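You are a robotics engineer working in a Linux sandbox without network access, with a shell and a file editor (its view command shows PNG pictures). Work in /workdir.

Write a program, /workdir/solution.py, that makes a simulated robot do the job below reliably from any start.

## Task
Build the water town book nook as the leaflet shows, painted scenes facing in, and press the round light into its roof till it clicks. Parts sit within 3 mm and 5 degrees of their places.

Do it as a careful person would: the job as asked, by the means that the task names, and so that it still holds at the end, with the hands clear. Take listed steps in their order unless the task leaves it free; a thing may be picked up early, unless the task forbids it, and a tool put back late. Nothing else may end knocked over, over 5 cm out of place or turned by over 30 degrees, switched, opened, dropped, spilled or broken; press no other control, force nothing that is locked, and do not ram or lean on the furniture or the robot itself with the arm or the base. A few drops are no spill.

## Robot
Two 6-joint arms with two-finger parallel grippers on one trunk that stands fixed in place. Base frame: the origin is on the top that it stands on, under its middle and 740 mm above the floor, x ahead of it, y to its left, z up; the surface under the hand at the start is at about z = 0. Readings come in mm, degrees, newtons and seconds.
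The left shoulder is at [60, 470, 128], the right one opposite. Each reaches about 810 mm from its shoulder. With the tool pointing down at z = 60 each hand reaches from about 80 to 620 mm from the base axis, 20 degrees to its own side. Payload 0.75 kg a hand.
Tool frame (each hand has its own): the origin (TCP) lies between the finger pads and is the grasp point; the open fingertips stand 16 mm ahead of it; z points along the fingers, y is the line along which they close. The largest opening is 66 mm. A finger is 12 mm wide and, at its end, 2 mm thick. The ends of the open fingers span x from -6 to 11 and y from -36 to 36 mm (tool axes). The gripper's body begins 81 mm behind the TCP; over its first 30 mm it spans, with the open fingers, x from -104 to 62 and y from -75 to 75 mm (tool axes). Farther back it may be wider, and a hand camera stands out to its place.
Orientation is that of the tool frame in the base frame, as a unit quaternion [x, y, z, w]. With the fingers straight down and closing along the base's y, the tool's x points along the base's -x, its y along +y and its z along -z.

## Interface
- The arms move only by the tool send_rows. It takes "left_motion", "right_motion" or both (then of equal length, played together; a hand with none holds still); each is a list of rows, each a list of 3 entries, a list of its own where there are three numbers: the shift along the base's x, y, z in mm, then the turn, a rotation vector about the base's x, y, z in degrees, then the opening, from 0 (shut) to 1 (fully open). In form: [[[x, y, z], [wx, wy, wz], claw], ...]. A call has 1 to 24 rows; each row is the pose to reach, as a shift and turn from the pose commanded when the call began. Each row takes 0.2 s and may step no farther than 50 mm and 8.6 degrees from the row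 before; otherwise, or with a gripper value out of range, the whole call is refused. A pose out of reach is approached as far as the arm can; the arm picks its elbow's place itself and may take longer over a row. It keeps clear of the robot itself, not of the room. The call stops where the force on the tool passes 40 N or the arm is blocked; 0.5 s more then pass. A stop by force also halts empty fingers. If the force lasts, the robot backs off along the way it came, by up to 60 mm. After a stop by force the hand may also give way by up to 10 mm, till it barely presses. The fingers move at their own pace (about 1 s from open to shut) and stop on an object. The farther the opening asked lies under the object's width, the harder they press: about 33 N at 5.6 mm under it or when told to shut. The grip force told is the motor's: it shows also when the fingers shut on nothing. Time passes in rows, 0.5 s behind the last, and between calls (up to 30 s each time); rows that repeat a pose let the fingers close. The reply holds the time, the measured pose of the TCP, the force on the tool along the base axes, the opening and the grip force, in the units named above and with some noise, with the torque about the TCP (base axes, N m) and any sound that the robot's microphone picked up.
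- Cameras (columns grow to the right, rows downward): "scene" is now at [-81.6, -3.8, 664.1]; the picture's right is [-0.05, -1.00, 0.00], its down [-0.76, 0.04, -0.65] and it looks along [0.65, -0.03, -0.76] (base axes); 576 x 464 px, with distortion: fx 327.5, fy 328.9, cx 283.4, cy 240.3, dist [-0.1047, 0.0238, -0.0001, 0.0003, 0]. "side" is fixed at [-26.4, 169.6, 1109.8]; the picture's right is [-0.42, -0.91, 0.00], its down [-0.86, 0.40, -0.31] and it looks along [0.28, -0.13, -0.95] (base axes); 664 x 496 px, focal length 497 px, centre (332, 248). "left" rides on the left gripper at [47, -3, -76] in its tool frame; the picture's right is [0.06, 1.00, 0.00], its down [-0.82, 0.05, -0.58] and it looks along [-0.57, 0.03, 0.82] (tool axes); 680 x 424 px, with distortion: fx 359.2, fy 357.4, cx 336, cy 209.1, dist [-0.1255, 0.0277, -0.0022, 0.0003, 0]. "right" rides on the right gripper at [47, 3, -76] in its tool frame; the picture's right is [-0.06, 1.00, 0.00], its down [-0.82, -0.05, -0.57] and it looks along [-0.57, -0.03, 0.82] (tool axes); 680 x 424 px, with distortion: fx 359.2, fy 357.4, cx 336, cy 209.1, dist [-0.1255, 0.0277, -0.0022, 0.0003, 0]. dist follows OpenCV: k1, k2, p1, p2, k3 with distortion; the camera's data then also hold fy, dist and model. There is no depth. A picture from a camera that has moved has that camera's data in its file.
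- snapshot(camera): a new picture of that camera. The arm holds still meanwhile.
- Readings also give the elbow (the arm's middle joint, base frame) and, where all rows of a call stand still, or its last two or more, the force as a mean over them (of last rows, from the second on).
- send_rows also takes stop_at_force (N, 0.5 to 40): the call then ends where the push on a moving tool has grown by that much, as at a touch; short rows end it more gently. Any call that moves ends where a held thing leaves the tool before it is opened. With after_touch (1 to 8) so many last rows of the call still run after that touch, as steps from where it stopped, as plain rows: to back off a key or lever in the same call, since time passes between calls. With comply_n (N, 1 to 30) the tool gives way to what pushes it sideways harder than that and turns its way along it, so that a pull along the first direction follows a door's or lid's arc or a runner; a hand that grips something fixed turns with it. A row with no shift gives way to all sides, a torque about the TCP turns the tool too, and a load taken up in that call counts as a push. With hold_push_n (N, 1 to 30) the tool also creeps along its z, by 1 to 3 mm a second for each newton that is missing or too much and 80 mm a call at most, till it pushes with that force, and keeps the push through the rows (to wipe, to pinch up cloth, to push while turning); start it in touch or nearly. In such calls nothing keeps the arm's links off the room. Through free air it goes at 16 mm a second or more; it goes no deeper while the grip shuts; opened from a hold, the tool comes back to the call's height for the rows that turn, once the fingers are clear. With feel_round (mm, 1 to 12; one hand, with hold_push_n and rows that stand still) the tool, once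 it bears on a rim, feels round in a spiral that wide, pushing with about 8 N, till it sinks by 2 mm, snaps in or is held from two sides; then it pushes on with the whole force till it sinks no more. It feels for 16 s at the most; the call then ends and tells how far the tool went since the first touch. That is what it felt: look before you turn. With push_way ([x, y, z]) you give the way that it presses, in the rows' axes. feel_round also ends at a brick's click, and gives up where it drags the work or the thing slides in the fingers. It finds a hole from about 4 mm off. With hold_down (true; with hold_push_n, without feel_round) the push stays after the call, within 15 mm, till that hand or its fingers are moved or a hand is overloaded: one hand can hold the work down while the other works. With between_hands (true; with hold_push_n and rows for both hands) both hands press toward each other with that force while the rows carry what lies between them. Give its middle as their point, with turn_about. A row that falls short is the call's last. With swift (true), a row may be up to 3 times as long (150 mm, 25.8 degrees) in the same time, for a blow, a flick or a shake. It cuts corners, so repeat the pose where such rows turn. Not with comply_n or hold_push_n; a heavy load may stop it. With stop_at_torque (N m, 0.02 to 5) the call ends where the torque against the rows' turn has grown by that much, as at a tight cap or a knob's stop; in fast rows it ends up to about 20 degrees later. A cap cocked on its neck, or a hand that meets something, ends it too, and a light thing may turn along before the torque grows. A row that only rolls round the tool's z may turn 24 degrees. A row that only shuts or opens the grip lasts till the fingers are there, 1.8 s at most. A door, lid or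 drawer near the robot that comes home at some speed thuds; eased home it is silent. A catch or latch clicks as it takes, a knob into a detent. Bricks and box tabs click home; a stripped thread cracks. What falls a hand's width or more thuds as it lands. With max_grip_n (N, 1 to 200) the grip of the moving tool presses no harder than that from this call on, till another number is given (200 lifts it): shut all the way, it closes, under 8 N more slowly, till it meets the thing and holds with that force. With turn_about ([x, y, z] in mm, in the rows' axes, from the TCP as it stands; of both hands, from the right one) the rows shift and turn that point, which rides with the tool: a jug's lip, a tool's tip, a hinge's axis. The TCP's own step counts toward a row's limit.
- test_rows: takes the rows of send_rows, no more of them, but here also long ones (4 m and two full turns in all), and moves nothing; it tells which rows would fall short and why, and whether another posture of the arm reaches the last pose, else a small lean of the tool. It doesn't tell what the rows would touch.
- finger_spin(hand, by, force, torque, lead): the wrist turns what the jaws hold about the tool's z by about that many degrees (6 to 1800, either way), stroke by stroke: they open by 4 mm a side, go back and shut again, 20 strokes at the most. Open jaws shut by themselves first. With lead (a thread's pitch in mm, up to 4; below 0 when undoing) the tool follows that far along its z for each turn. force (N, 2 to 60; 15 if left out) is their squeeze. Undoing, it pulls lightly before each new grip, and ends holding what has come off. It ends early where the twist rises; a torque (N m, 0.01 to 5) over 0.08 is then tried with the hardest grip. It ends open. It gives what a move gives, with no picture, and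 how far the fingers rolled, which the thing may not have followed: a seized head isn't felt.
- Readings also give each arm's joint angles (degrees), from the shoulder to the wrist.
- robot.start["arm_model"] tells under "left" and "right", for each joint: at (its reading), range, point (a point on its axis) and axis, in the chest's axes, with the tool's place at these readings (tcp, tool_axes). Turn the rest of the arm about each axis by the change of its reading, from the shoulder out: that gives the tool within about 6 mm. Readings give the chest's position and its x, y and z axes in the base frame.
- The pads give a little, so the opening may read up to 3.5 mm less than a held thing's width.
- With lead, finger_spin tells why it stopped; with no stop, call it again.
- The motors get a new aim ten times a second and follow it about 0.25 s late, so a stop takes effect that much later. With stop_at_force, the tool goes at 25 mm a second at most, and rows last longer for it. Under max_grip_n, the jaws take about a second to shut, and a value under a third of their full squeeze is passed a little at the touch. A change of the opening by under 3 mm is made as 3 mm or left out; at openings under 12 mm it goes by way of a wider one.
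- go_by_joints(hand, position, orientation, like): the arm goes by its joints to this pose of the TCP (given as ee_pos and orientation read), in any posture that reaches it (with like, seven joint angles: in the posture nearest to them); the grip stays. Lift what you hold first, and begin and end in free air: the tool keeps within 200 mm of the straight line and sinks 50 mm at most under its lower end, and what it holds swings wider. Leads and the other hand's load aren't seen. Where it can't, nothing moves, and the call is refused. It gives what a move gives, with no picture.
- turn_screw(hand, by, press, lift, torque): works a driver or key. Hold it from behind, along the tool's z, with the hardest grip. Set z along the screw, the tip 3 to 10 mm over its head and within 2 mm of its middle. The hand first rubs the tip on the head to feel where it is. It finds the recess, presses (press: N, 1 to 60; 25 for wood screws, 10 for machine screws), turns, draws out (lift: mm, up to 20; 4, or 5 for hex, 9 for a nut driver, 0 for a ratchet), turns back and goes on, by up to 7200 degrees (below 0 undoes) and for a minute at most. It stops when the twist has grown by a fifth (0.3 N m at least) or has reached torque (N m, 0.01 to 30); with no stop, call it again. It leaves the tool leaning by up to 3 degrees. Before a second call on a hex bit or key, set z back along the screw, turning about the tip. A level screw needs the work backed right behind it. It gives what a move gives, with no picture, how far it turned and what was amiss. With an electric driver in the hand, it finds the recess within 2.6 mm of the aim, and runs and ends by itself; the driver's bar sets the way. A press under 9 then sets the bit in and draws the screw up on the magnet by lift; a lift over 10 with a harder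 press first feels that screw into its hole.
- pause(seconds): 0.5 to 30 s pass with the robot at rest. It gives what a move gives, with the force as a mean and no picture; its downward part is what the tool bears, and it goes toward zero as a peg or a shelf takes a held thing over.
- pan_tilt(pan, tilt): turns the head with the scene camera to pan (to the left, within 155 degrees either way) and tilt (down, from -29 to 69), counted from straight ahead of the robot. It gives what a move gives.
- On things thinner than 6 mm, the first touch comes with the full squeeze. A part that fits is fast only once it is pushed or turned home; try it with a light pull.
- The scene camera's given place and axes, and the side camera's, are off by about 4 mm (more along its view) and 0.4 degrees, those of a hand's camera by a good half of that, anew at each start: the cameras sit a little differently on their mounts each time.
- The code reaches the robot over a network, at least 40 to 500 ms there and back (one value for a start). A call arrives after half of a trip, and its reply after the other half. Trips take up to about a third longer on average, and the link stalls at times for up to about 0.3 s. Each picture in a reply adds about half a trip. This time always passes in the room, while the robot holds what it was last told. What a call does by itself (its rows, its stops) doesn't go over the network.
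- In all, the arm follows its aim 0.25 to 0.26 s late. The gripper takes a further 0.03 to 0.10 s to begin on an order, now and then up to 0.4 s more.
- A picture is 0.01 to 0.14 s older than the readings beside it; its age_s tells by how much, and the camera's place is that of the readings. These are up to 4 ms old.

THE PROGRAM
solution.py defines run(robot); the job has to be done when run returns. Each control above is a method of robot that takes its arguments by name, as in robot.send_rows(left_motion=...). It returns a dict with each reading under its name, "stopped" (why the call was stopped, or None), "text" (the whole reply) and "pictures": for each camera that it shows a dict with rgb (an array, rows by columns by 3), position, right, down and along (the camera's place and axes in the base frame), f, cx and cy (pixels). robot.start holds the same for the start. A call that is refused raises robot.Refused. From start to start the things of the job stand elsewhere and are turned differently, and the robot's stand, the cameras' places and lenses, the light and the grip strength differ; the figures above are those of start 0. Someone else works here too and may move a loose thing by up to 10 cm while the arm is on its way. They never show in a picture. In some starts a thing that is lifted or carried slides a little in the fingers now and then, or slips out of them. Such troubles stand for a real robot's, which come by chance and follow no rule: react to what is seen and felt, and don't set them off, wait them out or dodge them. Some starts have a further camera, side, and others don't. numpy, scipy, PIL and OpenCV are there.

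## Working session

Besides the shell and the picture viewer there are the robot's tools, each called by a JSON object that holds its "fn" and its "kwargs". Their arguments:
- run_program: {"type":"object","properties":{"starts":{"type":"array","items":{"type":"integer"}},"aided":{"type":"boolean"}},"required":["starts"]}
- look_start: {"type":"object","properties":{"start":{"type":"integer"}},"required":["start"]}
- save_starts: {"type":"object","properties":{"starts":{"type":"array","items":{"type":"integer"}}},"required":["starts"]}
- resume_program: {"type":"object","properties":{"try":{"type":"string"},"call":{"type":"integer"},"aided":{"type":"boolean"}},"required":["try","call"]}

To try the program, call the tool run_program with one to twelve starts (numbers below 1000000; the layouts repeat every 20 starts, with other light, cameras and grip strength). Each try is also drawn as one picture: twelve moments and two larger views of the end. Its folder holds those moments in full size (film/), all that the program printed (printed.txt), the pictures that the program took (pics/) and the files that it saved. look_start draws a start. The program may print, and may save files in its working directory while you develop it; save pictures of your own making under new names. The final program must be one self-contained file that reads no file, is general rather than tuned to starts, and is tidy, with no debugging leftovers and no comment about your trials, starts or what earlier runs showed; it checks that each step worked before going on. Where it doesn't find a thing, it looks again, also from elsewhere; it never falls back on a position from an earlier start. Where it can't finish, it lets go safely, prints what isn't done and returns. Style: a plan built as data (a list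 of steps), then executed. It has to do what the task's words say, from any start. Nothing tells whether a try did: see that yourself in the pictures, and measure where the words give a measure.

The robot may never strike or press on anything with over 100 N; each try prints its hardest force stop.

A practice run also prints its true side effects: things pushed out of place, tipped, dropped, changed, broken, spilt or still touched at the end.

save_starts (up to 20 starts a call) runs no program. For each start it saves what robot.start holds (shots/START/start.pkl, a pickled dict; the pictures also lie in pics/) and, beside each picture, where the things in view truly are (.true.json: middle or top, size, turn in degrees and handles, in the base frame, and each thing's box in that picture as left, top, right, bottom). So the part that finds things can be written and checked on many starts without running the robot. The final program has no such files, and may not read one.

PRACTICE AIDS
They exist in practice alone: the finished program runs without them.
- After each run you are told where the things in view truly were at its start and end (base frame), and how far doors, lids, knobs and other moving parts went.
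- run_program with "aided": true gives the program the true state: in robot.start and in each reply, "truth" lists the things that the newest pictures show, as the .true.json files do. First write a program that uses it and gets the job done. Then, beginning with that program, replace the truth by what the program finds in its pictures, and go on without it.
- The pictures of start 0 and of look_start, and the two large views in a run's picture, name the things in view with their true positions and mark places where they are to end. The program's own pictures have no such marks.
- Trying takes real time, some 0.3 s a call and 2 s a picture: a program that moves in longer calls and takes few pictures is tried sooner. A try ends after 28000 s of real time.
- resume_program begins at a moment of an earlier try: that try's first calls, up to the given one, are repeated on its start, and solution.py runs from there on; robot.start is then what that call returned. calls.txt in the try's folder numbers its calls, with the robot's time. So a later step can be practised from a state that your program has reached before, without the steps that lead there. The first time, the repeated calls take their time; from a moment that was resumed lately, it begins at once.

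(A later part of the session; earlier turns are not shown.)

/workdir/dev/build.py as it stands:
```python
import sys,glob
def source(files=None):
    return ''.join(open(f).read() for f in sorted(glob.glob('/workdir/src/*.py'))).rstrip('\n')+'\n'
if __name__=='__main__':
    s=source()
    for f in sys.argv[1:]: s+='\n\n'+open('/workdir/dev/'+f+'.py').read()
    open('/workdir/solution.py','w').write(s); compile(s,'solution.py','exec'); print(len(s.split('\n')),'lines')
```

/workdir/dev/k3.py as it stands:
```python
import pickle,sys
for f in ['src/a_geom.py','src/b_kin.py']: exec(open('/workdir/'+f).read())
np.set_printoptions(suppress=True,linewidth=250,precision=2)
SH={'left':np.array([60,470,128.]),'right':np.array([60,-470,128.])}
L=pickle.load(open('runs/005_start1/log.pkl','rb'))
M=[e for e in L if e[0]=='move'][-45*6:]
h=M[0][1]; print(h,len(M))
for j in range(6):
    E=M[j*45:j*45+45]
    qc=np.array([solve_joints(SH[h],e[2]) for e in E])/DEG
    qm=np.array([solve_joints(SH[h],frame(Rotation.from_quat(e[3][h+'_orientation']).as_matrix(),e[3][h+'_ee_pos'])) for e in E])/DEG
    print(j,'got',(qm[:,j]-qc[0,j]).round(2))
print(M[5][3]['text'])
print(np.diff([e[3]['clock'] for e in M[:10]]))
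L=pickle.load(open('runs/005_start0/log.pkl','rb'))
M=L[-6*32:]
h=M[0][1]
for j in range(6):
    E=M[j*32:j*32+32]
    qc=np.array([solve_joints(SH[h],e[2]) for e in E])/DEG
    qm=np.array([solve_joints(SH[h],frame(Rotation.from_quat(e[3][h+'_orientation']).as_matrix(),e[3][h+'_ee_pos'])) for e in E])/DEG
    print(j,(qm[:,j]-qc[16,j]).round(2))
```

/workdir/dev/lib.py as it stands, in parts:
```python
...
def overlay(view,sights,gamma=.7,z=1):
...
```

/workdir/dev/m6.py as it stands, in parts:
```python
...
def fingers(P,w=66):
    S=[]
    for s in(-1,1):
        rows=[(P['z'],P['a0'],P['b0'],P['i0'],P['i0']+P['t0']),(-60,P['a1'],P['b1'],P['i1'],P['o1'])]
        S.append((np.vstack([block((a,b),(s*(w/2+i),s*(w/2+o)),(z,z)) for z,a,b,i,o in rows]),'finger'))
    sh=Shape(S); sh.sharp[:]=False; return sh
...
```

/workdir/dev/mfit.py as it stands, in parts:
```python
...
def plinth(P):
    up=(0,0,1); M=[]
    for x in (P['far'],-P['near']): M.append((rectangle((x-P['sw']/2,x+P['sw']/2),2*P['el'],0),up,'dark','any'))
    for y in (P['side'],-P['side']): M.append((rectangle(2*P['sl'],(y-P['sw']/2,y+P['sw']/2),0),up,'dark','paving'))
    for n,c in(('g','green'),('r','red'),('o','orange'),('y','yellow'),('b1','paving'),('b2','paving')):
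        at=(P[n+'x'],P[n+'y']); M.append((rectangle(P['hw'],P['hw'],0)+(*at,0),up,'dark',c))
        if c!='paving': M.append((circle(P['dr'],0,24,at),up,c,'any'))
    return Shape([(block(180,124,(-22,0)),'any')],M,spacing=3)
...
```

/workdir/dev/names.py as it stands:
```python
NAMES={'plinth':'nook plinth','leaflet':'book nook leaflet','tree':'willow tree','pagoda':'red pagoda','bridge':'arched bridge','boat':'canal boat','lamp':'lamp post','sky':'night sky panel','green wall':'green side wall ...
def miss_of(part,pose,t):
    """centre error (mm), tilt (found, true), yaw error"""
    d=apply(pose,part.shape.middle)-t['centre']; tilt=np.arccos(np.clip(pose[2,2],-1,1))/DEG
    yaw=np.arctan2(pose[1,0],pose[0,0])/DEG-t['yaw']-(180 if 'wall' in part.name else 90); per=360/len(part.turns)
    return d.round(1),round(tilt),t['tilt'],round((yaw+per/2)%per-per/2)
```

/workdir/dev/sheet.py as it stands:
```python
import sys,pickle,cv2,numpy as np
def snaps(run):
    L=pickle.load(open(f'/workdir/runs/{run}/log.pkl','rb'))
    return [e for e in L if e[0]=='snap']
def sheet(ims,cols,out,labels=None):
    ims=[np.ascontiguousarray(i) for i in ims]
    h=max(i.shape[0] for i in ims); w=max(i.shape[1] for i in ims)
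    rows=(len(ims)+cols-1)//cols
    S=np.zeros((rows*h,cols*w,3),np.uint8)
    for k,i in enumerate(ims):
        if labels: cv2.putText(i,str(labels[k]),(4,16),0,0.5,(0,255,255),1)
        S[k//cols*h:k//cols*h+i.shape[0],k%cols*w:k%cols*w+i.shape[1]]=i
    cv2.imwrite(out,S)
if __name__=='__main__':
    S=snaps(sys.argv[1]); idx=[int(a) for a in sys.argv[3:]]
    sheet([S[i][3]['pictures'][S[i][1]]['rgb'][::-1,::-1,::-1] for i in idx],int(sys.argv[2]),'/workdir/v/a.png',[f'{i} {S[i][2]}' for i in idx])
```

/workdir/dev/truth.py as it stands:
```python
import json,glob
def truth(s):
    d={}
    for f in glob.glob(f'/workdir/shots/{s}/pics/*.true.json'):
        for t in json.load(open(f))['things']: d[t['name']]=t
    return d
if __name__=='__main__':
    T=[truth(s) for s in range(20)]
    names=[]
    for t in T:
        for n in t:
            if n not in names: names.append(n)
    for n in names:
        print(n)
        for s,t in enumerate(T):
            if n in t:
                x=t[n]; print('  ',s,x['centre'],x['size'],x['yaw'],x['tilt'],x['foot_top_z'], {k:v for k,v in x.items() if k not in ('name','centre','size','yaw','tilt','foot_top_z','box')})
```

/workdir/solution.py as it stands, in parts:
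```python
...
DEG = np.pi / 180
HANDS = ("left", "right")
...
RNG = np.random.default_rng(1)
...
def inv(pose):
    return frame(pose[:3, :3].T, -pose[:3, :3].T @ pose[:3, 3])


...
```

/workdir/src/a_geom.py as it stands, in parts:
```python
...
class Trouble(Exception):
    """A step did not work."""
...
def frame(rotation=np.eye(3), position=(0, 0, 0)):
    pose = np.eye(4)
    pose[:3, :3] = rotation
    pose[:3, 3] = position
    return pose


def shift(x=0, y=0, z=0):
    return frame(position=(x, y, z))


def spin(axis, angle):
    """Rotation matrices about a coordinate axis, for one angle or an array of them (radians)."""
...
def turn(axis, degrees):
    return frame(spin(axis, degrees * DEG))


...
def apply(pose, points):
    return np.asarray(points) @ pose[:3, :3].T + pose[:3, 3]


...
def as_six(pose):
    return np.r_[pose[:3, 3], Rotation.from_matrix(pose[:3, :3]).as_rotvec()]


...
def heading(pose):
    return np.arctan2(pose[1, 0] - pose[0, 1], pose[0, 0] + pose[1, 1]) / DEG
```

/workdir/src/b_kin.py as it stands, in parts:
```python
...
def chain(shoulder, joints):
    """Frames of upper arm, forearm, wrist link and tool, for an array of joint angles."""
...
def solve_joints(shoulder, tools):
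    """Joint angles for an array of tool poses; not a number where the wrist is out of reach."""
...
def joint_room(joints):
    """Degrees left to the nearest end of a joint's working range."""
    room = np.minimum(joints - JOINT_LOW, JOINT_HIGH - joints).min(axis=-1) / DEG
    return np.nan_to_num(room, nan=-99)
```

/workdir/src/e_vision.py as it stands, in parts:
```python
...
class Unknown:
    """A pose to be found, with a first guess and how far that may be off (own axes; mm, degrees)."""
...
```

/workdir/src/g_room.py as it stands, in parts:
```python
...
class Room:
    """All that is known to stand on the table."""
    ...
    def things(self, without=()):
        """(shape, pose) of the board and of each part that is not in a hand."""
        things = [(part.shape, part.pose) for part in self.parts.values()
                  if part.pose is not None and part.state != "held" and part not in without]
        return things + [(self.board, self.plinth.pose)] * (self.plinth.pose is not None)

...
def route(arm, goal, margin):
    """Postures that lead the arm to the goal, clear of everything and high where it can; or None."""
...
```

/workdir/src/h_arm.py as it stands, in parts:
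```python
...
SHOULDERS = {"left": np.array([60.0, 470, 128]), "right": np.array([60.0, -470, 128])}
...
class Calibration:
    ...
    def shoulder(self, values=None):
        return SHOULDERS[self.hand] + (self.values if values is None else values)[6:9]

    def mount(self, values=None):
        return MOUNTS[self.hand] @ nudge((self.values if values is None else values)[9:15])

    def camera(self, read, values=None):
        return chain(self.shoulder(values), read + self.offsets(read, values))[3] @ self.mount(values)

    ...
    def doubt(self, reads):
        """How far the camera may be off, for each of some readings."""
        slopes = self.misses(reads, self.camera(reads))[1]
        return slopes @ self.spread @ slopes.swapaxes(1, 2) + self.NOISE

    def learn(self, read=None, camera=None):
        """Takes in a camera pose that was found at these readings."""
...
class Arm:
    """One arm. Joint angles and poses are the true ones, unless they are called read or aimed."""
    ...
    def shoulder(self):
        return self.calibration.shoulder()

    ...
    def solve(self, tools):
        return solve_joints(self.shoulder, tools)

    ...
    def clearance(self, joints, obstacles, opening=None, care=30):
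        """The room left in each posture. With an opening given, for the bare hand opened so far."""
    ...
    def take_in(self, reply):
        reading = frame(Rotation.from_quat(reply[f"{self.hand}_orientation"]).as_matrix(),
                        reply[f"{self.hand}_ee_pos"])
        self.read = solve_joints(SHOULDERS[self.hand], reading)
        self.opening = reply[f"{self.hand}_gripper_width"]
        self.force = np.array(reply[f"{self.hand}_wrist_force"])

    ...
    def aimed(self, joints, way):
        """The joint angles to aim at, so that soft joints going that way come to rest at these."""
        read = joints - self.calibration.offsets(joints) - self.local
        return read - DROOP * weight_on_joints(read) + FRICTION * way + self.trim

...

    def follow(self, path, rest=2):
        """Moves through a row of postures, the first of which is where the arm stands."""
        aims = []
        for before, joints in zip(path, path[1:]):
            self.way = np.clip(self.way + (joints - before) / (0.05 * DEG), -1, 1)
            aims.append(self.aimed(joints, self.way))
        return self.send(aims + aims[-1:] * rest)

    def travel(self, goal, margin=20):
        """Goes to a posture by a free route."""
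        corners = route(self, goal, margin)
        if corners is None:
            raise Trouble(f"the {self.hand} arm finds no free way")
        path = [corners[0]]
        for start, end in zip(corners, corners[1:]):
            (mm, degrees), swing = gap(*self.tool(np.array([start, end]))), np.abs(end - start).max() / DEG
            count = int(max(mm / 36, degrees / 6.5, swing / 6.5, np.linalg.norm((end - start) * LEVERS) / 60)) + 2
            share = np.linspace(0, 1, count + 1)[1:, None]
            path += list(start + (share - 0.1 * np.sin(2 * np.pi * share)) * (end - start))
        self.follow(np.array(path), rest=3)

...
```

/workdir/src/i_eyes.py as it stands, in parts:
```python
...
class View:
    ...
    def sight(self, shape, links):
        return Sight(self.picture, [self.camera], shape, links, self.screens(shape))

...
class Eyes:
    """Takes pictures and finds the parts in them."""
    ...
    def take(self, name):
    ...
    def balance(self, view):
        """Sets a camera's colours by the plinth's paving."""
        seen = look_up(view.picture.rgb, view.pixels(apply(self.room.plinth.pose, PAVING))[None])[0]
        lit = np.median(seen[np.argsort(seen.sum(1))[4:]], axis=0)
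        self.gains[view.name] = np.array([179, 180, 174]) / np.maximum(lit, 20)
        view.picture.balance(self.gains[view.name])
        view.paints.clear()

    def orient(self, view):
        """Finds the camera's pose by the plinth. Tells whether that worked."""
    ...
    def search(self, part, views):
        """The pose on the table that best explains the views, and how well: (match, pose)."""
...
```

View /workdir/v/a.png

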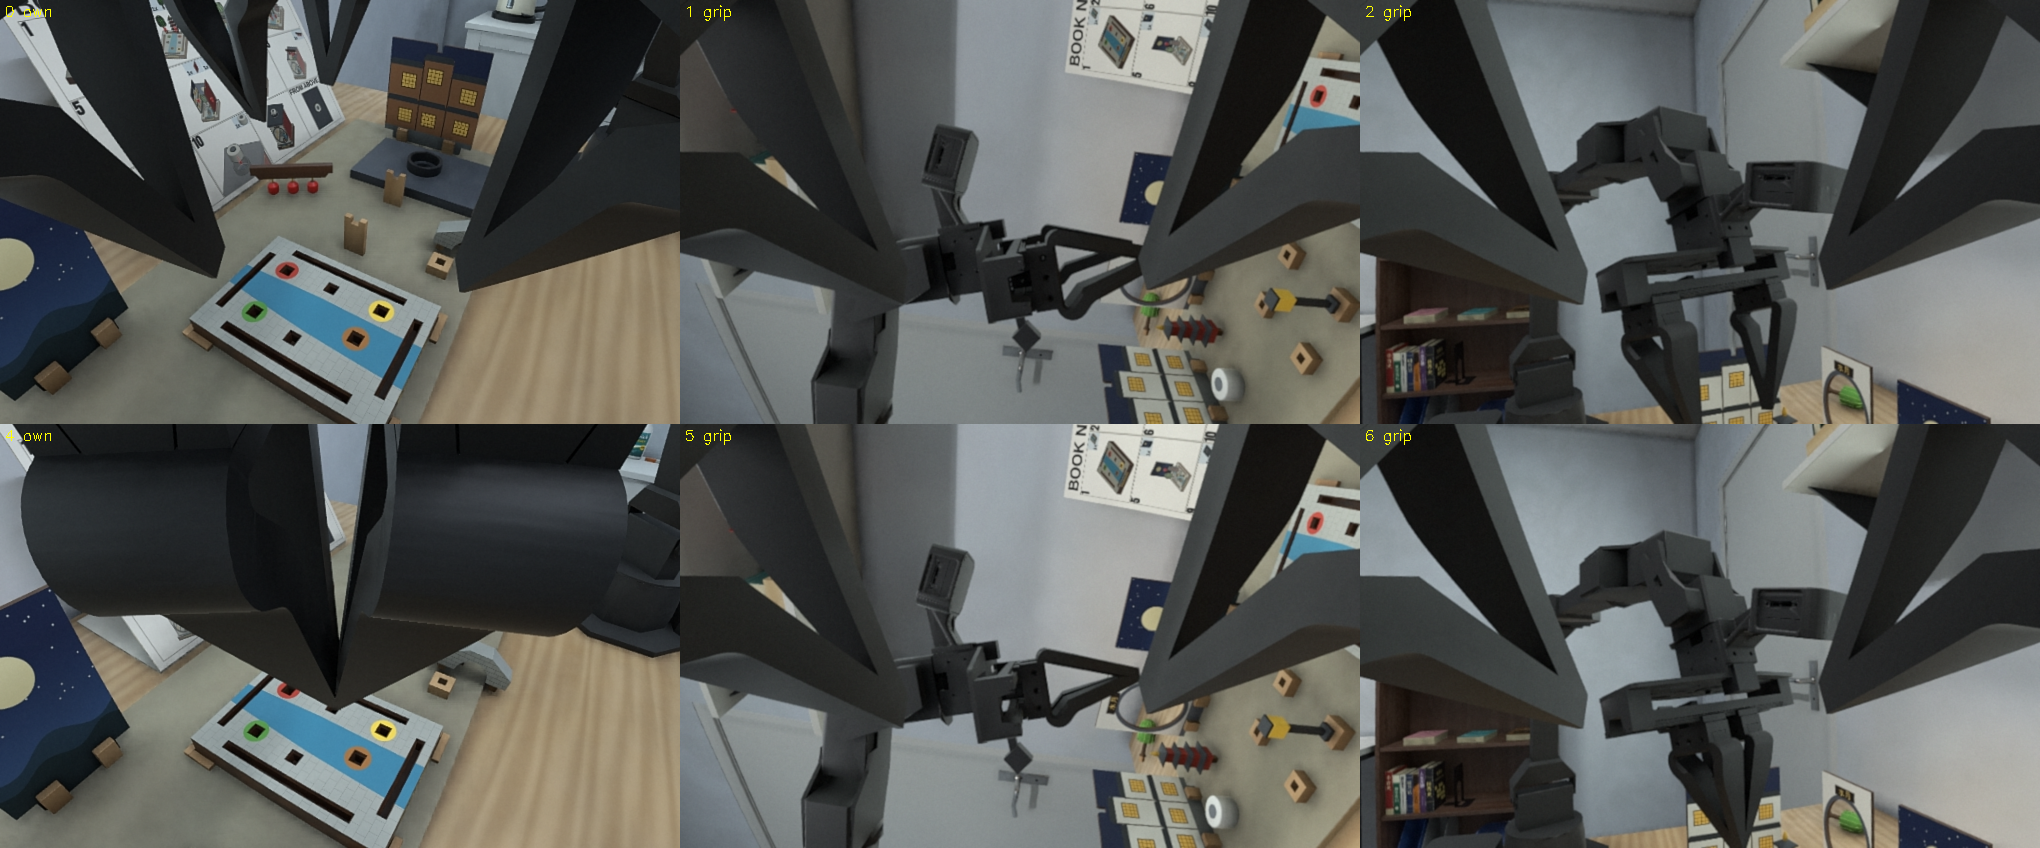

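```bash
cd /workdir && python - <<'E'
s=open('/workdir/src/h_arm.py').read()
s=s.replace('''        self.read = solve_joints(SHOULDERS[self.hand], reading)
''','''        self.read = solve_joints(SHOULDERS[self.hand], reading)
        self.angles = reply[f"{self.hand}_joint angles"]
''')
s=s.replace('''    def follow(self, path, rest=2):''','''    def restart(self):
        """Gives the arm a whole new aim where it stands, so that the aim is known again."""
        self.aim = chain(SHOULDERS[self.hand], self.aimed(self.joints, 0))[3]
        reply = self.robot.go_by_joints(hand=self.hand, position=self.aim[:3, 3].tolist(), like=self.angles,
                                        orientation=Rotation.from_matrix(self.aim[:3, :3]).as_quat().tolist())
        self.take_in(reply)

    def follow(self, path, rest=2):''')
open('/workdir/src/h_arm.py','w').write(s)
E
cat > src/j_skills.py <<'E'


# ------------------------------------------------------------------ getting to know the robot and the table

PARKED = {"left": np.array([-8, -30, 105, 0, 80, 0]) * DEG, "right": np.array([8, -30, 105, 0, 80, 0]) * DEG}


def viewpoints(arm, target, distances, elevations, margin, count=2500, obstacles=None):
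    """Free postures in which the arm's camera sees a point between its open fingers."""
    low, high = zip((-180, 180), elevations, (-180, 180), (-14, 2), distances)
    about, elevation, roll, aside, distance = RNG.uniform(low, high, (count, 5)).T
    rays = spin("z", about * DEG) @ spin("y", (90 + elevation) * DEG) @ spin("z", roll * DEG)
    cameras = np.tile(np.eye(4), (count, 1, 1))
    cameras[:, :3, :3] = rays @ spin("x", aside * DEG)
    cameras[:, :3, 3] = target - distance[:, None] * rays[..., 2]
    joints = arm.solve(cameras @ inv(arm.calibration.mount()))
    joints = joints[(joint_room(joints) > 6) & (np.abs(joints[:, 3]) < 100 * DEG)][:250]
    obstacles = arm.room.obstacles(arm) if obstacles is None else obstacles
    return joints[arm.clearance(joints, obstacles, care=margin + 1) > margin]


def effort(start, ends):
    return np.linalg.norm((ends - start) * LEVERS, axis=-1)


class Scout:
    """Moves the cameras about, to calibrate the arms and to find things."""

    def __init__(self, robot):
        self.robot, self.room = robot, Room()
        self.arms = [Arm(robot, hand, self.room) for hand in HANDS]
        self.eyes = Eyes(robot, self.room)
        self.plinth = self.room.plinth

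    def park(self, arm):
        if effort(arm.joints, PARKED[arm.hand]) > 60:
            arm.travel(PARKED[arm.hand])

    def go_to_one(self, arm, postures, costs):
        """Goes to the cheapest posture that has a free route."""
        for k in np.argsort(costs)[:4]:
            corners = route(arm, postures[k], arm.margin())
            if corners is not None:
                return arm.take_route(corners)
        raise Trouble(f"the {arm.hand} arm finds no place to look from")

    def find_plinth(self):
        for pan, tilt in ((0, 52), (20, 56), (-20, 56), (0, 40)):
            self.robot.pan_tilt(pan=pan, tilt=tilt)
            view = self.eyes.take("scene")
            match, pose = self.eyes.search(self.plinth, [view])
            if match > 0.15:
                self.plinth.pose = shift(*pose[:2, 3], PLINTH_TOP) @ turn("z", heading(pose))
                self.eyes.balance(view)
                return view
        raise Trouble("the plinth is not to be seen")

    def calibrate(self, arm, count, distances):
        """Looks at the plinth from the postures that teach the most."""
        views = []
        for _ in range(2 * count):
            postures = viewpoints(arm, self.plinth.pose[:3, 3], distances, (40, 85), arm.margin() + 5)
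            gain = np.linalg.slogdet(arm.calibration.doubt(postures))[1]
            self.go_to_one(arm, postures, effort(arm.joints, postures) / 350 - gain)
            view = self.eyes.take(arm.hand)
            if self.eyes.orient(view):
                self.eyes.balance(view)
                arm.calibration.learn(view.read, view.camera)
                views.append(view)
                if len(views) == count:
                    return views
        raise Trouble(f"the {arm.hand} camera does not find the plinth")

    def look_over(self, arm, target):
        postures = viewpoints(arm, target, (280, 400), (55, 90), arm.margin() + 5)
        self.go_to_one(arm, postures, effort(arm.joints, postures))
        return self.eyes.take(arm.hand)
E
python - <<'E'
s=open('/workdir/src/h_arm.py').read()
s=s.replace('''    def travel(self, goal, margin=20):
        """Goes to a posture by a free route."""
        corners = route(self, goal, margin)
        if corners is None:
            raise Trouble(f"the {self.hand} arm finds no free way")
        path = [corners[0]]
''','''    def margin(self):
        """The room to keep on the way: more while the arm is not yet calibrated."""
        return 20 + 22 / (1 + len(self.calibration.seen) ** 2)

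    def travel(self, goal):
        """Goes to a posture by a free route."""
        corners = route(self, goal, self.margin())
        if corners is None:
            raise Trouble(f"the {self.hand} arm finds no free way")
        self.take_route(corners)

    def take_route(self, corners):
        path = [corners[0]]
''')
open('/workdir/src/h_arm.py','w').write(s)
E
cat > dev/rec.py <<'E'
import pickle, time, traceback
np.set_printoptions(suppress=True, linewidth=200, precision=2)
class Recorder:
    def __init__(s, robot):
        s._r = robot; s.Refused = robot.Refused; s.start = robot.start; s.log = [('start', {}, s._pack(robot.start), {})]; s.note = {}; s.clock = 0
    def _pack(s, rep):
        rep = dict(rep)
        rep['pictures'] = {k: dict(v, rgb=cv2.imencode('.png', v['rgb'])[1]) for k, v in rep.get('pictures', {}).items()}
        return rep
    def __getattr__(s, name):
        def call(**kw):
            try: rep = getattr(s._r, name)(**kw)
            except s.Refused as e:
                s.log.append((name, kw, {'refused': str(e)}, {})); print('REFUSED', name, e); raise
            s.clock = rep.get('clock', s.clock)
            s.log.append((name, kw, s._pack(rep), {h: a.aim.copy() for h, a in s.note.items()}))
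            return rep
        return call
def recorded(job):
    def run(robot):
        if hasattr(robot, 'replaying'): return job(robot)
        rec = Recorder(robot); t = time.process_time()
        try: job(rec)
        except Exception: print(traceback.format_exc()[-1500:])
        finally: pickle.dump(rec.log, open('log.pkl', 'wb')); print('calls', len(rec.log), 'clock', rec.clock, 'cpu', round(time.process_time() - t))
    return run
E
cat > dev/e1.py <<'E'
@recorded
def run(robot):
    s = Scout(robot); global S; S = s
    for arm in s.arms:
        arm.restart(); print(arm.hand, (solve_joints(SHOULDERS[arm.hand], arm.aim) - arm.read) / DEG)
        s.park(arm)
    s.views = [s.find_plinth()]; print(s.plinth.pose[:3, 3], heading(s.plinth.pose))
    for arm in s.arms:
        s.views += s.calibrate(arm, 6, (260, 400))
        c = arm.calibration; print(arm.hand, c.values[:6] / DEG, c.values[6:12], c.values[12:] / DEG)
        side = np.sign(arm.shoulder[1])
        for target in ((520, 200 * side, 0), (230, 200 * side, 0), (300, 440 * side, 0), (540, 440 * side, 0)):
            try: s.views.append(s.look_over(arm, np.array(target)))
            except Trouble as e: print(target, e)
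        s.park(arm)
E
python dev/build.py rec e1
```

```text
1447 lines
```

{"fn": "run_program", "kwargs": {"starts": [0,1], "aided": true}}

```text
start 0: the program ran to its end; ended at 163 s after 62 calls; force stops 0; side effects: none; picture: runs/006_start0/film.png
truly, at the start (base frame, mm): red pagoda middle [375.0, 115.0, 59.0], turned -77.0 degrees; willow tree middle [468.0, -12.0, 27.0], turned 126.0 degrees; lamp post middle [255.0, 100.0, 48.0], turned -90.0 degrees; canal boat middle [171.0, 178.0, 19.0], turned -112.0 degrees; arched bridge middle [189.0, -173.0, 28.0], turned -34.0 degrees; night sky panel middle [475.0, 100.0, 91.0], turned -90.0 degrees; moon gate panel middle [475.0, 250.0, 91.0], turned -90.0 degrees; green side wall middle [350.0, 350.0, 91.0], turned -90.0 degrees; red side wall middle [360.0, -420.0, 91.0], turned 90.0 degrees; lantern beam middle [450.0, -207.0, 31.0], turned 10.0 degrees; nook roof middle [330.0, -325.0, 23.0], turned -90.0 degrees; round light middle [355.0, 397.0, 19.0], turned -25.0 degrees; nook plinth middle [320.0, -35.0, 20.0], turned -90.0 degrees; nook kit board middle [360.0, -35.0, 28.0], turned -90.0 degrees; book nook leaflet middle [625.0, -235.0, 133.0], turned -90.0 degrees
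truly, at the end (base frame, mm): red pagoda middle [375.0, 115.0, 59.0], turned -77.0 degrees; willow tree middle [468.0, -12.0, 27.0], turned 126.0 degrees; lamp post middle [255.0, 100.0, 48.0], turned -90.0 degrees; canal boat middle [171.0, 178.0, 19.0], turned -112.0 degrees; arched bridge middle [189.0, -173.0, 28.0], turned -34.0 degrees; night sky panel middle [475.0, 100.0, 91.0], turned -90.0 degrees; moon gate panel middle [475.0, 250.0, 91.0], turned -90.0 degrees; green side wall middle [350.0, 350.0, 91.0], turned -90.0 degrees; red side wall middle [360.0, -420.0, 91.0], turned 90.0 degrees; lantern beam middle [450.0, -207.0, 31.0], turned 10.0 degrees; nook roof middle [330.0, -325.0, 23.0], turned -90.0 degrees; round light middle [355.0, 397.0, 19.0], turned -25.0 degrees; book nook leaflet middle [625.0, -235.0, 133.0], turned -90.0 degrees
left [-0.02 -0.27 -0.15  0.03  0.09 -0.02]
right [ 0.   -0.39 -0.18 -0.07  0.09 -0.12]
[317.82 -38.61  31.  ] -0.04464322982916463
left [-1.01  0.53 -0.52  1.94 -2.81  2.57] [-10.23  -1.74  -0.34   0.27  -0.46   1.39] [-0.1  -0.21 -0.08 -0.02 -0.06 -0.11]
right [-0.03  0.41 -0.72 -0.55  1.88 -0.23] [-0.64 -2.25 -0.78 -0.22 -0.84 -0.29] [ 0.03 -0.06 -0.05  0.    0.01  0.06]

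start 1: the program ran to its end; ended at 150 s after 57 calls; force stops 0; side effects: none; picture: runs/006_start1/film.png
truly, at the start (base frame, mm): red pagoda middle [392.0, 271.0, 59.0], turned -80.0 degrees; willow tree middle [613.0, 444.0, 18.0], turned 24.0 degrees; lamp post middle [255.0, 100.0, 48.0], turned -90.0 degrees; canal boat middle [200.0, 322.0, 19.0], turned -156.0 degrees; arched bridge middle [227.0, -195.0, 28.0], turned -174.0 degrees; night sky panel middle [475.0, 100.0, 91.0], turned -90.0 degrees; moon gate panel middle [475.0, 250.0, 91.0], turned -90.0 degrees; green side wall middle [350.0, 350.0, 91.0], turned -90.0 degrees; red side wall middle [360.0, -420.0, 91.0], turned 90.0 degrees; lantern beam middle [463.0, -193.0, 31.0], turned -145.0 degrees; nook roof middle [330.0, -325.0, 23.0], turned -90.0 degrees; round light middle [319.0, 294.0, 22.0], turned 174.0 degrees; nook plinth middle [320.0, -35.0, 20.0], turned -90.0 degrees; nook kit board middle [360.0, -35.0, 28.0], turned -90.0 degrees; book nook leaflet middle [625.0, -235.0, 133.0], turned -90.0 degrees
truly, at the end (base frame, mm): red pagoda middle [392.0, 271.0, 59.0], turned -80.0 degrees; willow tree middle [613.0, 444.0, 18.0], turned 24.0 degrees; lamp post middle [255.0, 100.0, 48.0], turned -90.0 degrees; canal boat middle [200.0, 322.0, 19.0], turned -156.0 degrees; arched bridge middle [227.0, -195.0, 28.0], turned -174.0 degrees; night sky panel middle [475.0, 100.0, 91.0], turned -90.0 degrees; moon gate panel middle [475.0, 250.0, 91.0], turned -90.0 degrees; green side wall middle [350.0, 350.0, 91.0], turned -90.0 degrees; red side wall middle [360.0, -420.0, 91.0], turned 90.0 degrees; lantern beam middle [463.0, -193.0, 31.0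], turned -145.0 degrees; nook roof middle [330.0, -325.0, 23.0], turned -90.0 degrees; round light middle [319.0, 294.0, 22.0], turned 174.0 degrees; book nook leaflet middle [625.0, -235.0, 133.0], turned -90.0 degrees
left [-0.02 -0.27  0.08 -0.05 -0.12 -0.03]
right [-0.02 -0.53 -0.09  0.12 -0.15  0.02]
[311.64 -39.71  31.  ] 0.12901520934749294
left [-0.05  0.11 -0.2  -0.19 -0.74  2.5 ] [-10.58  -4.3    0.02  -1.14  -2.22   1.54] [-0.12 -0.15 -0.01 -0.01  0.01  0.06]
right [ 1.42  0.09 -0.27 -2.42 -2.35  1.34] [-14.78  -4.72  -0.88   0.02   0.5    2.22] [-0.07  0.1   0.11  0.01 -0.11  0.33]
```

```bash
cd /workdir && cat >> dev/lib.py <<'E'
def load(run):
    L=pickle.load(open(f'/workdir/runs/{run}/log.pkl','rb'))
    for e in L:
        for v in e[2].get('pictures',{}).values(): v['rgb']=cv2.imdecode(v['rgb'],1)
    return L
class EndOfLog(BaseException): pass
class Replay:
    replaying=True
    class Refused(Exception): pass
    def __init__(s,run,stop=10**9): s.log=load(run); s.start=s.log[0][2]; s.k=0; s.stop=stop; s.clock=0; s.note={}; s.warned=False
    def __getattr__(s,name):
        def call(**kw):
            s.k+=1
            if s.k>=min(len(s.log),s.stop): raise EndOfLog(f'end {s.k} {name}')
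            n,kw0,rep,_=s.log[s.k]
            if n!=name: raise EndOfLog(f'diverged at {s.k}: {name} vs {n}')
            if n=='send_rows' and not s.warned:
                for k in kw0:
                    if k.endswith('motion') and (k not in kw or len(kw[k])!=len(kw0[k]) or np.abs(np.array(kw[k][-1][0])-kw0[k][-1][0]).max()>.5): print('(motion differs at',s.k,')'); s.warned=True
            if 'refused' in rep: raise s.Refused(rep['refused'])
            s.clock=rep.get('clock',s.clock); return rep
        return call
def reading(rep,h): return frame(Rotation.from_quat(rep[h+'_orientation']).as_matrix(),rep[h+'_ee_pos'])
class Feed:
    """hands out one logged reply"""
    def __init__(s,start): s.start=start
    def snapshot(s,camera): return s.rep
def survey_views(run,learn=True):
    """rebuilds the views of a survey log without moving: (scout, views, truth)"""
    L=load(run); rob=Feed(L[0][2]); s=Scout(rob); V=[]; T={t['name']:t for e in L[::-1] for t in e[2].get('truth',[])}
    for n,kw,rep,_ in L[1:]:
        if 'left_ee_pos' in rep:
            for a in s.arms: a.take_in(rep)
        if n=='snapshot':
            rob.rep=rep; v=s.eyes.take(kw['camera']); V.append(v); v.ok=False
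            if v.arm is None:
                m,pose=s.eyes.search(s.plinth,[v]); v.m=m
                if m>.15: s.plinth.pose=shift(*pose[:2,3],PLINTH_TOP)@turn('z',heading(pose)); s.eyes.balance(v)
            elif learn:
                v.prior=v.camera.pose.copy()
                if s.eyes.orient(v): s.eyes.balance(v); v.arm.calibration.learn(v.read,v.camera); v.ok=True
                else: v.camera.pose=v.prior; v.camera.spread=v.camera.doubt
    return s,V,T
E
cat > /tmp/t.py <<'E'
exec(open('/workdir/dev/lib.py').read())
for run in('006_start0','006_start1'):
    s,V,T=survey_views(run); ims=[]
    for v in V[1:]:
        S=v.sight(s.plinth.shape,[s.plinth.pose]); fit([S],[Unknown(np.eye(4),1,1)],(3,))
        d=as_six(inv(v.camera.pose)@v.arm.calibration.camera(v.read)); d[3:]/=DEG
        p=apply(inv(v.camera.pose),s.plinth.pose[:3,3]); e=apply(v.prior,p)-s.plinth.pose[:3,3]; e2=apply(v.arm.calibration.camera(v.read),p)-s.plinth.pose[:3,3]
        sd=np.sqrt(np.diag(v.camera.spread)); sd[3:]/=DEG
        print(v.name,v.ok,round(S.match,2),round(S.length),'res',d,'sd',sd,'pred',e.round(1),e2.round(1),s.eyes.gains[v.name])
        ims.append(cv2.resize(overlay(v,[S])[::-1,::-1],None,fx=.55,fy=.55,interpolation=cv2.INTER_AREA))
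    sheet(ims,5,'/workdir/v/a.png')
E
python /tmp/t.py
```

```text
Traceback (most recent call last):
  File "/tmp/t.py", line 3, in <module>
    s,V,T=survey_views(run); ims=[]
          ~~~~~~~~~~~~^^^^^
  File "<string>", line 58, in survey_views
  File "<string>", line 30, in load
FileNotFoundError: [Errno 2] No such file or directory: '/workdir/runs/006_start0/log.pkl'
```

View /workdir/v/a.png

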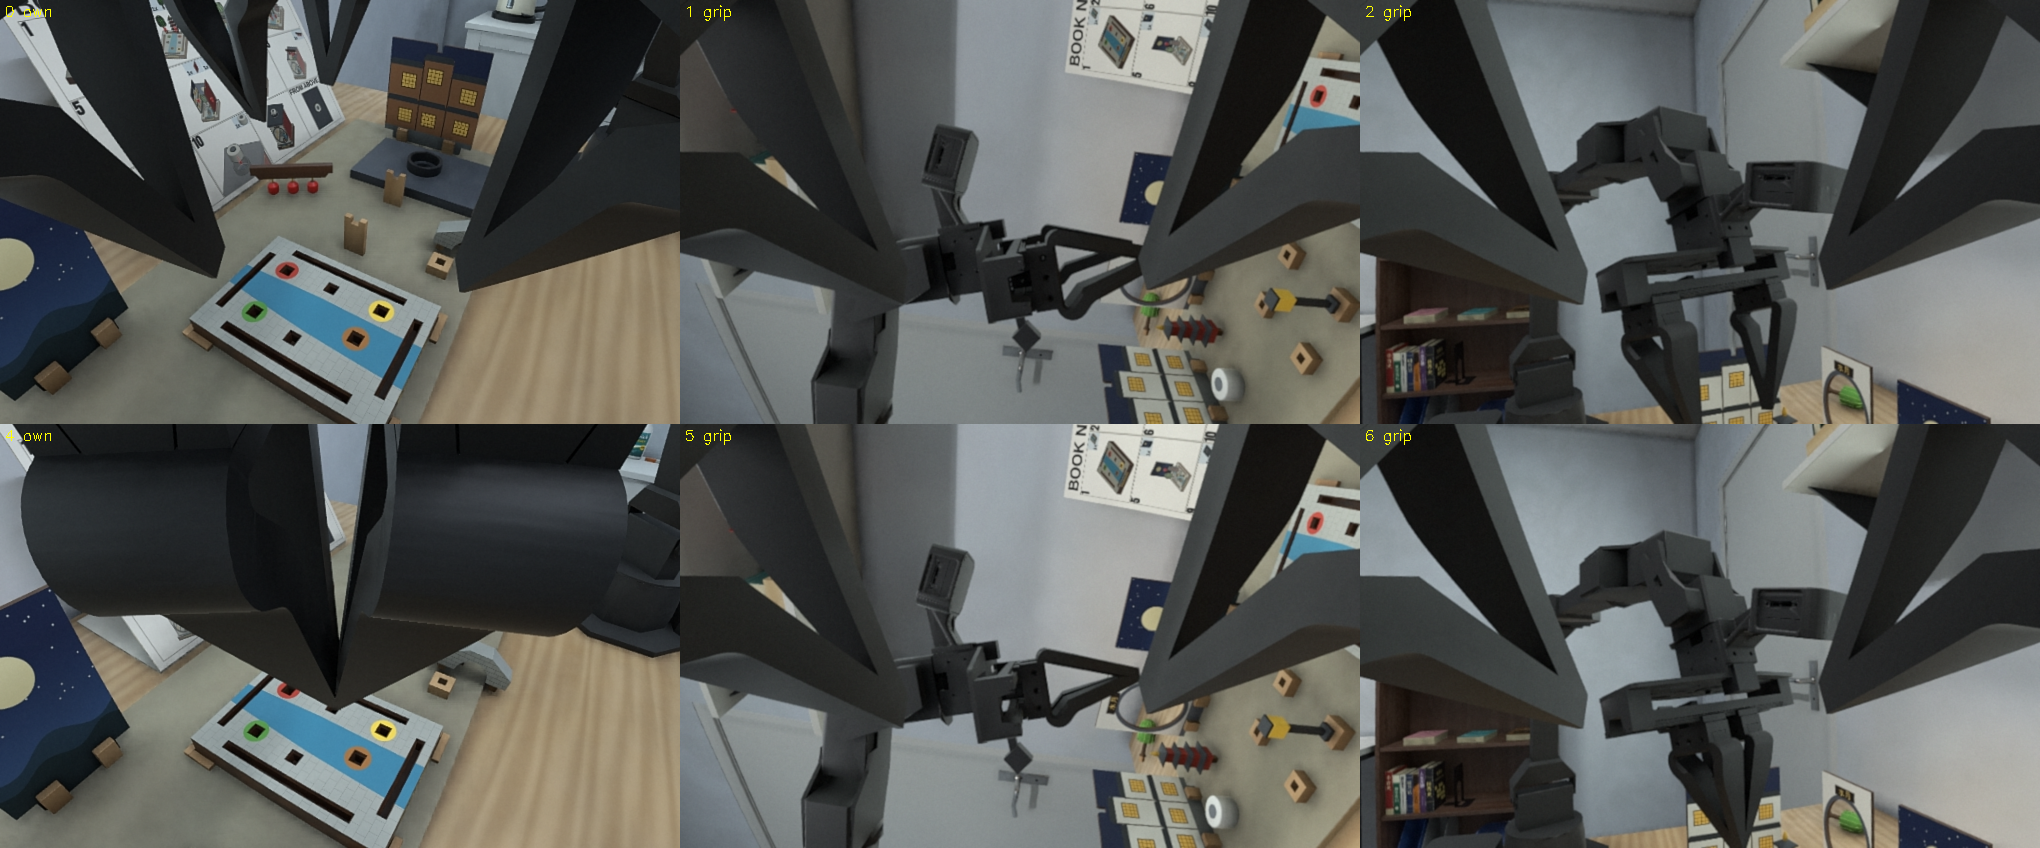

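```bash
cd /workdir && ls runs/006_start0; tail -3 runs/006_start0/printed.txt | cut -c1-300; tail -4 runs/006_start0/calls.txt; tail -32 runs/006_start0/solution.py | head -16
```

```text
calls.txt
film
film.png
pics
printed.txt
solution.py
[317.82 -38.61  31.  ] -0.04464322982916463
left [-1.01  0.53 -0.52  1.94 -2.81  2.57] [-10.23  -1.74  -0.34   0.27  -0.46   1.39] [-0.1  -0.21 -0.08 -0.02 -0.06 -0.11]
right [-0.03  0.41 -0.72 -0.55  1.88 -0.23] [-0.64 -2.25 -0.78 -0.22 -0.84 -0.29] [ 0.03 -0.06 -0.05  0.    0.01  0.06]
59 153.5 s send_rows
60 153.6 s snapshot
61 159.1 s send_rows
62 163.2 s send_rows
            try: rep = getattr(s._r, name)(**kw)
            except s.Refused as e:
                s.log.append((name, kw, {'refused': str(e)}, {})); print('REFUSED', name, e); raise
            s.clock = rep.get('clock', s.clock)
            s.log.append((name, kw, s._pack(rep), {h: a.aim.copy() for h, a in s.note.items()}))
            return rep
        return call
def recorded(job):
    def run(robot):
        if hasattr(robot, 'replaying'): return job(robot)
        rec = Recorder(robot); t = time.process_time()
        try: job(rec)
        except Exception: print(traceback.format_exc()[-1500:])
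        finally: pickle.dump(rec.log, open('log.pkl', 'wb')); print('calls', len(rec.log), 'clock', rec.clock, 'cpu', round(time.process_time() - t))
    return run
```

```bash
cd /workdir && sed -i "s/if hasattr(robot, 'replaying')/if type(robot).__name__ == 'Replay'/" dev/rec.py && sed -i "s/s = Scout(robot); global S; S = s/s = Scout(robot); global S; S = s; robot.note = s.room.arms/" dev/e1.py && python dev/build.py rec e1 && python dev/k3.py | grep -v '^\(left\|right\|chest\|head\|clock\)'
```

```text
1447 lines
0 got [-0.37 -0.37 -0.35 -0.34 -0.3  -0.18 -0.11  0.01  0.02  0.04  0.17  0.37  0.39  0.45  0.59  0.8   0.82  0.92  0.97  1.04  1.04  1.06  1.08  1.08  1.03  1.05  1.06  1.05  1.05  1.01  1.01  1.03  0.85  0.84  0.62  0.61  0.45  0.43  0.38  0.27  0.25
  0.15  0.03 -0.13 -0.14]
1 got [-0.53 -0.55 -0.53 -0.49 -0.51 -0.49 -0.49 -0.5  -0.42 -0.39 -0.39 -0.21 -0.2  -0.17 -0.17 -0.    0.03  0.04  0.04  0.45  0.47  0.5   0.46  0.49  0.51  0.48  0.52  0.52  0.51  0.49  0.49  0.47  0.48  0.49  0.44  0.45  0.45  0.4   0.39  0.38  0.39
  0.26  0.15  0.14  0.12]
2 got [0.74 0.77 0.89 0.93 1.34 1.37 1.33 1.33 1.32 1.41 1.69 1.78 1.99 2.25 2.36 2.37 2.36 2.36 2.35 2.46 2.74 2.77 2.76 2.76 2.71 2.71 2.36 2.39 2.25 2.27 2.15 2.08 1.95 1.87 1.8  1.76 1.59 1.38 1.2  1.07 1.25 1.23 1.25 1.18 1.16]
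3 got [0.41 0.38 0.6  0.68 0.6  0.68 0.68 1.08 1.08 1.08 1.08 1.29 1.29 1.22 1.22 1.74 1.81 1.81 1.8  1.81 2.17 2.17 2.12 2.12 2.12 2.12 1.91 1.88 1.88 1.89 1.33 1.33 1.33 1.33 1.04 1.04 1.15 1.12 1.13 0.46 0.46 0.54 0.54 0.32 0.31]
4 got [-0.43 -0.42 -0.53 -0.13 -0.12 -0.11 -0.11 -0.09  0.14  0.17  0.15  0.39  0.36  0.43  0.43  0.57  0.57  0.92  1.08  1.09  1.07  1.07  1.07  1.07  1.06  1.08  1.17  1.21  0.55  0.33  0.34  0.34  0.35  0.35  0.37  0.59 -0.44 -0.22 -0.24 -0.25 -0.25
 -0.15  0.05 -0.63 -0.63]
5 got [-0.48 -0.49 -0.49 -0.5  -0.28 -0.3  -0.3  -0.21 -0.21 -0.21 -0.21 -0.1  -0.13 -0.13  0.41  0.38  0.65  0.65  0.57  0.58  0.58  0.57  0.7   0.7   0.7   0.7   0.7   0.76  0.75  0.77  0.61  0.38  0.38  0.38  0.38  0.24  0.16  0.17  0.29  0.29  0.3
  0.21 -0.25 -0.25 -0.25]
[1.  1.  1.  1.1 1.  1.  1.  1.  1.1]
0 [ 1.38  1.38  1.38  1.39  1.39  1.39  1.39  1.39  1.36  1.37  1.37  1.38  1.48  1.54  1.55  1.55  0.18  0.15  0.13  0.13  0.13  0.11  0.08  0.08  0.05  0.04  0.02  0.02 -0.32 -0.32 -0.34 -0.38]
1 [ 0.36  0.51  0.51  0.51  0.69  0.68  0.7   0.72  0.79  0.77  0.76  0.79  1.05  1.09  1.12  1.14  0.73  0.63  0.6   0.59  0.6   0.6   0.54  0.53  0.58  0.49  0.47  0.49  0.13  0.07  0.08 -0.01]
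2 [1.97 2.02 2.08 2.08 2.12 2.01 1.97 1.96 1.97 1.97 2.02 2.02 2.47 2.53 2.59 2.41 1.33 1.03 0.96 0.91 0.95 0.91 0.86 0.85 0.93 0.84 0.78 0.81 0.5  0.48 0.43 0.36]
3 [1.56 1.73 1.73 1.73 1.8  1.8  1.73 1.83 1.83 1.82 1.82 1.82 2.41 2.49 2.41 2.41 0.52 0.52 0.52 0.52 0.52 0.52 0.52 0.52 0.52 0.52 0.52 0.52 0.25 0.25 0.25 0.26]
4 [ 0.83  0.9   0.89  0.87  0.87  0.86  0.86  0.83  0.83  0.82  0.95  0.95  1.25  1.25  1.23  1.23 -0.29 -0.37 -0.33 -0.33 -0.32 -0.44 -0.42 -0.41 -0.3  -0.27 -0.41 -0.39 -0.97 -0.99 -1.   -1.  ]
5 [ 1.05  1.05  1.08  1.07  1.07  1.07  1.07  1.08  1.09  1.07  1.07  1.07  1.32  1.32  1.32  1.33  0.16  0.16  0.16  0.16  0.06  0.05  0.05  0.05  0.05  0.06  0.06  0.1  -0.65 -0.59 -0.59 -0.59]
```

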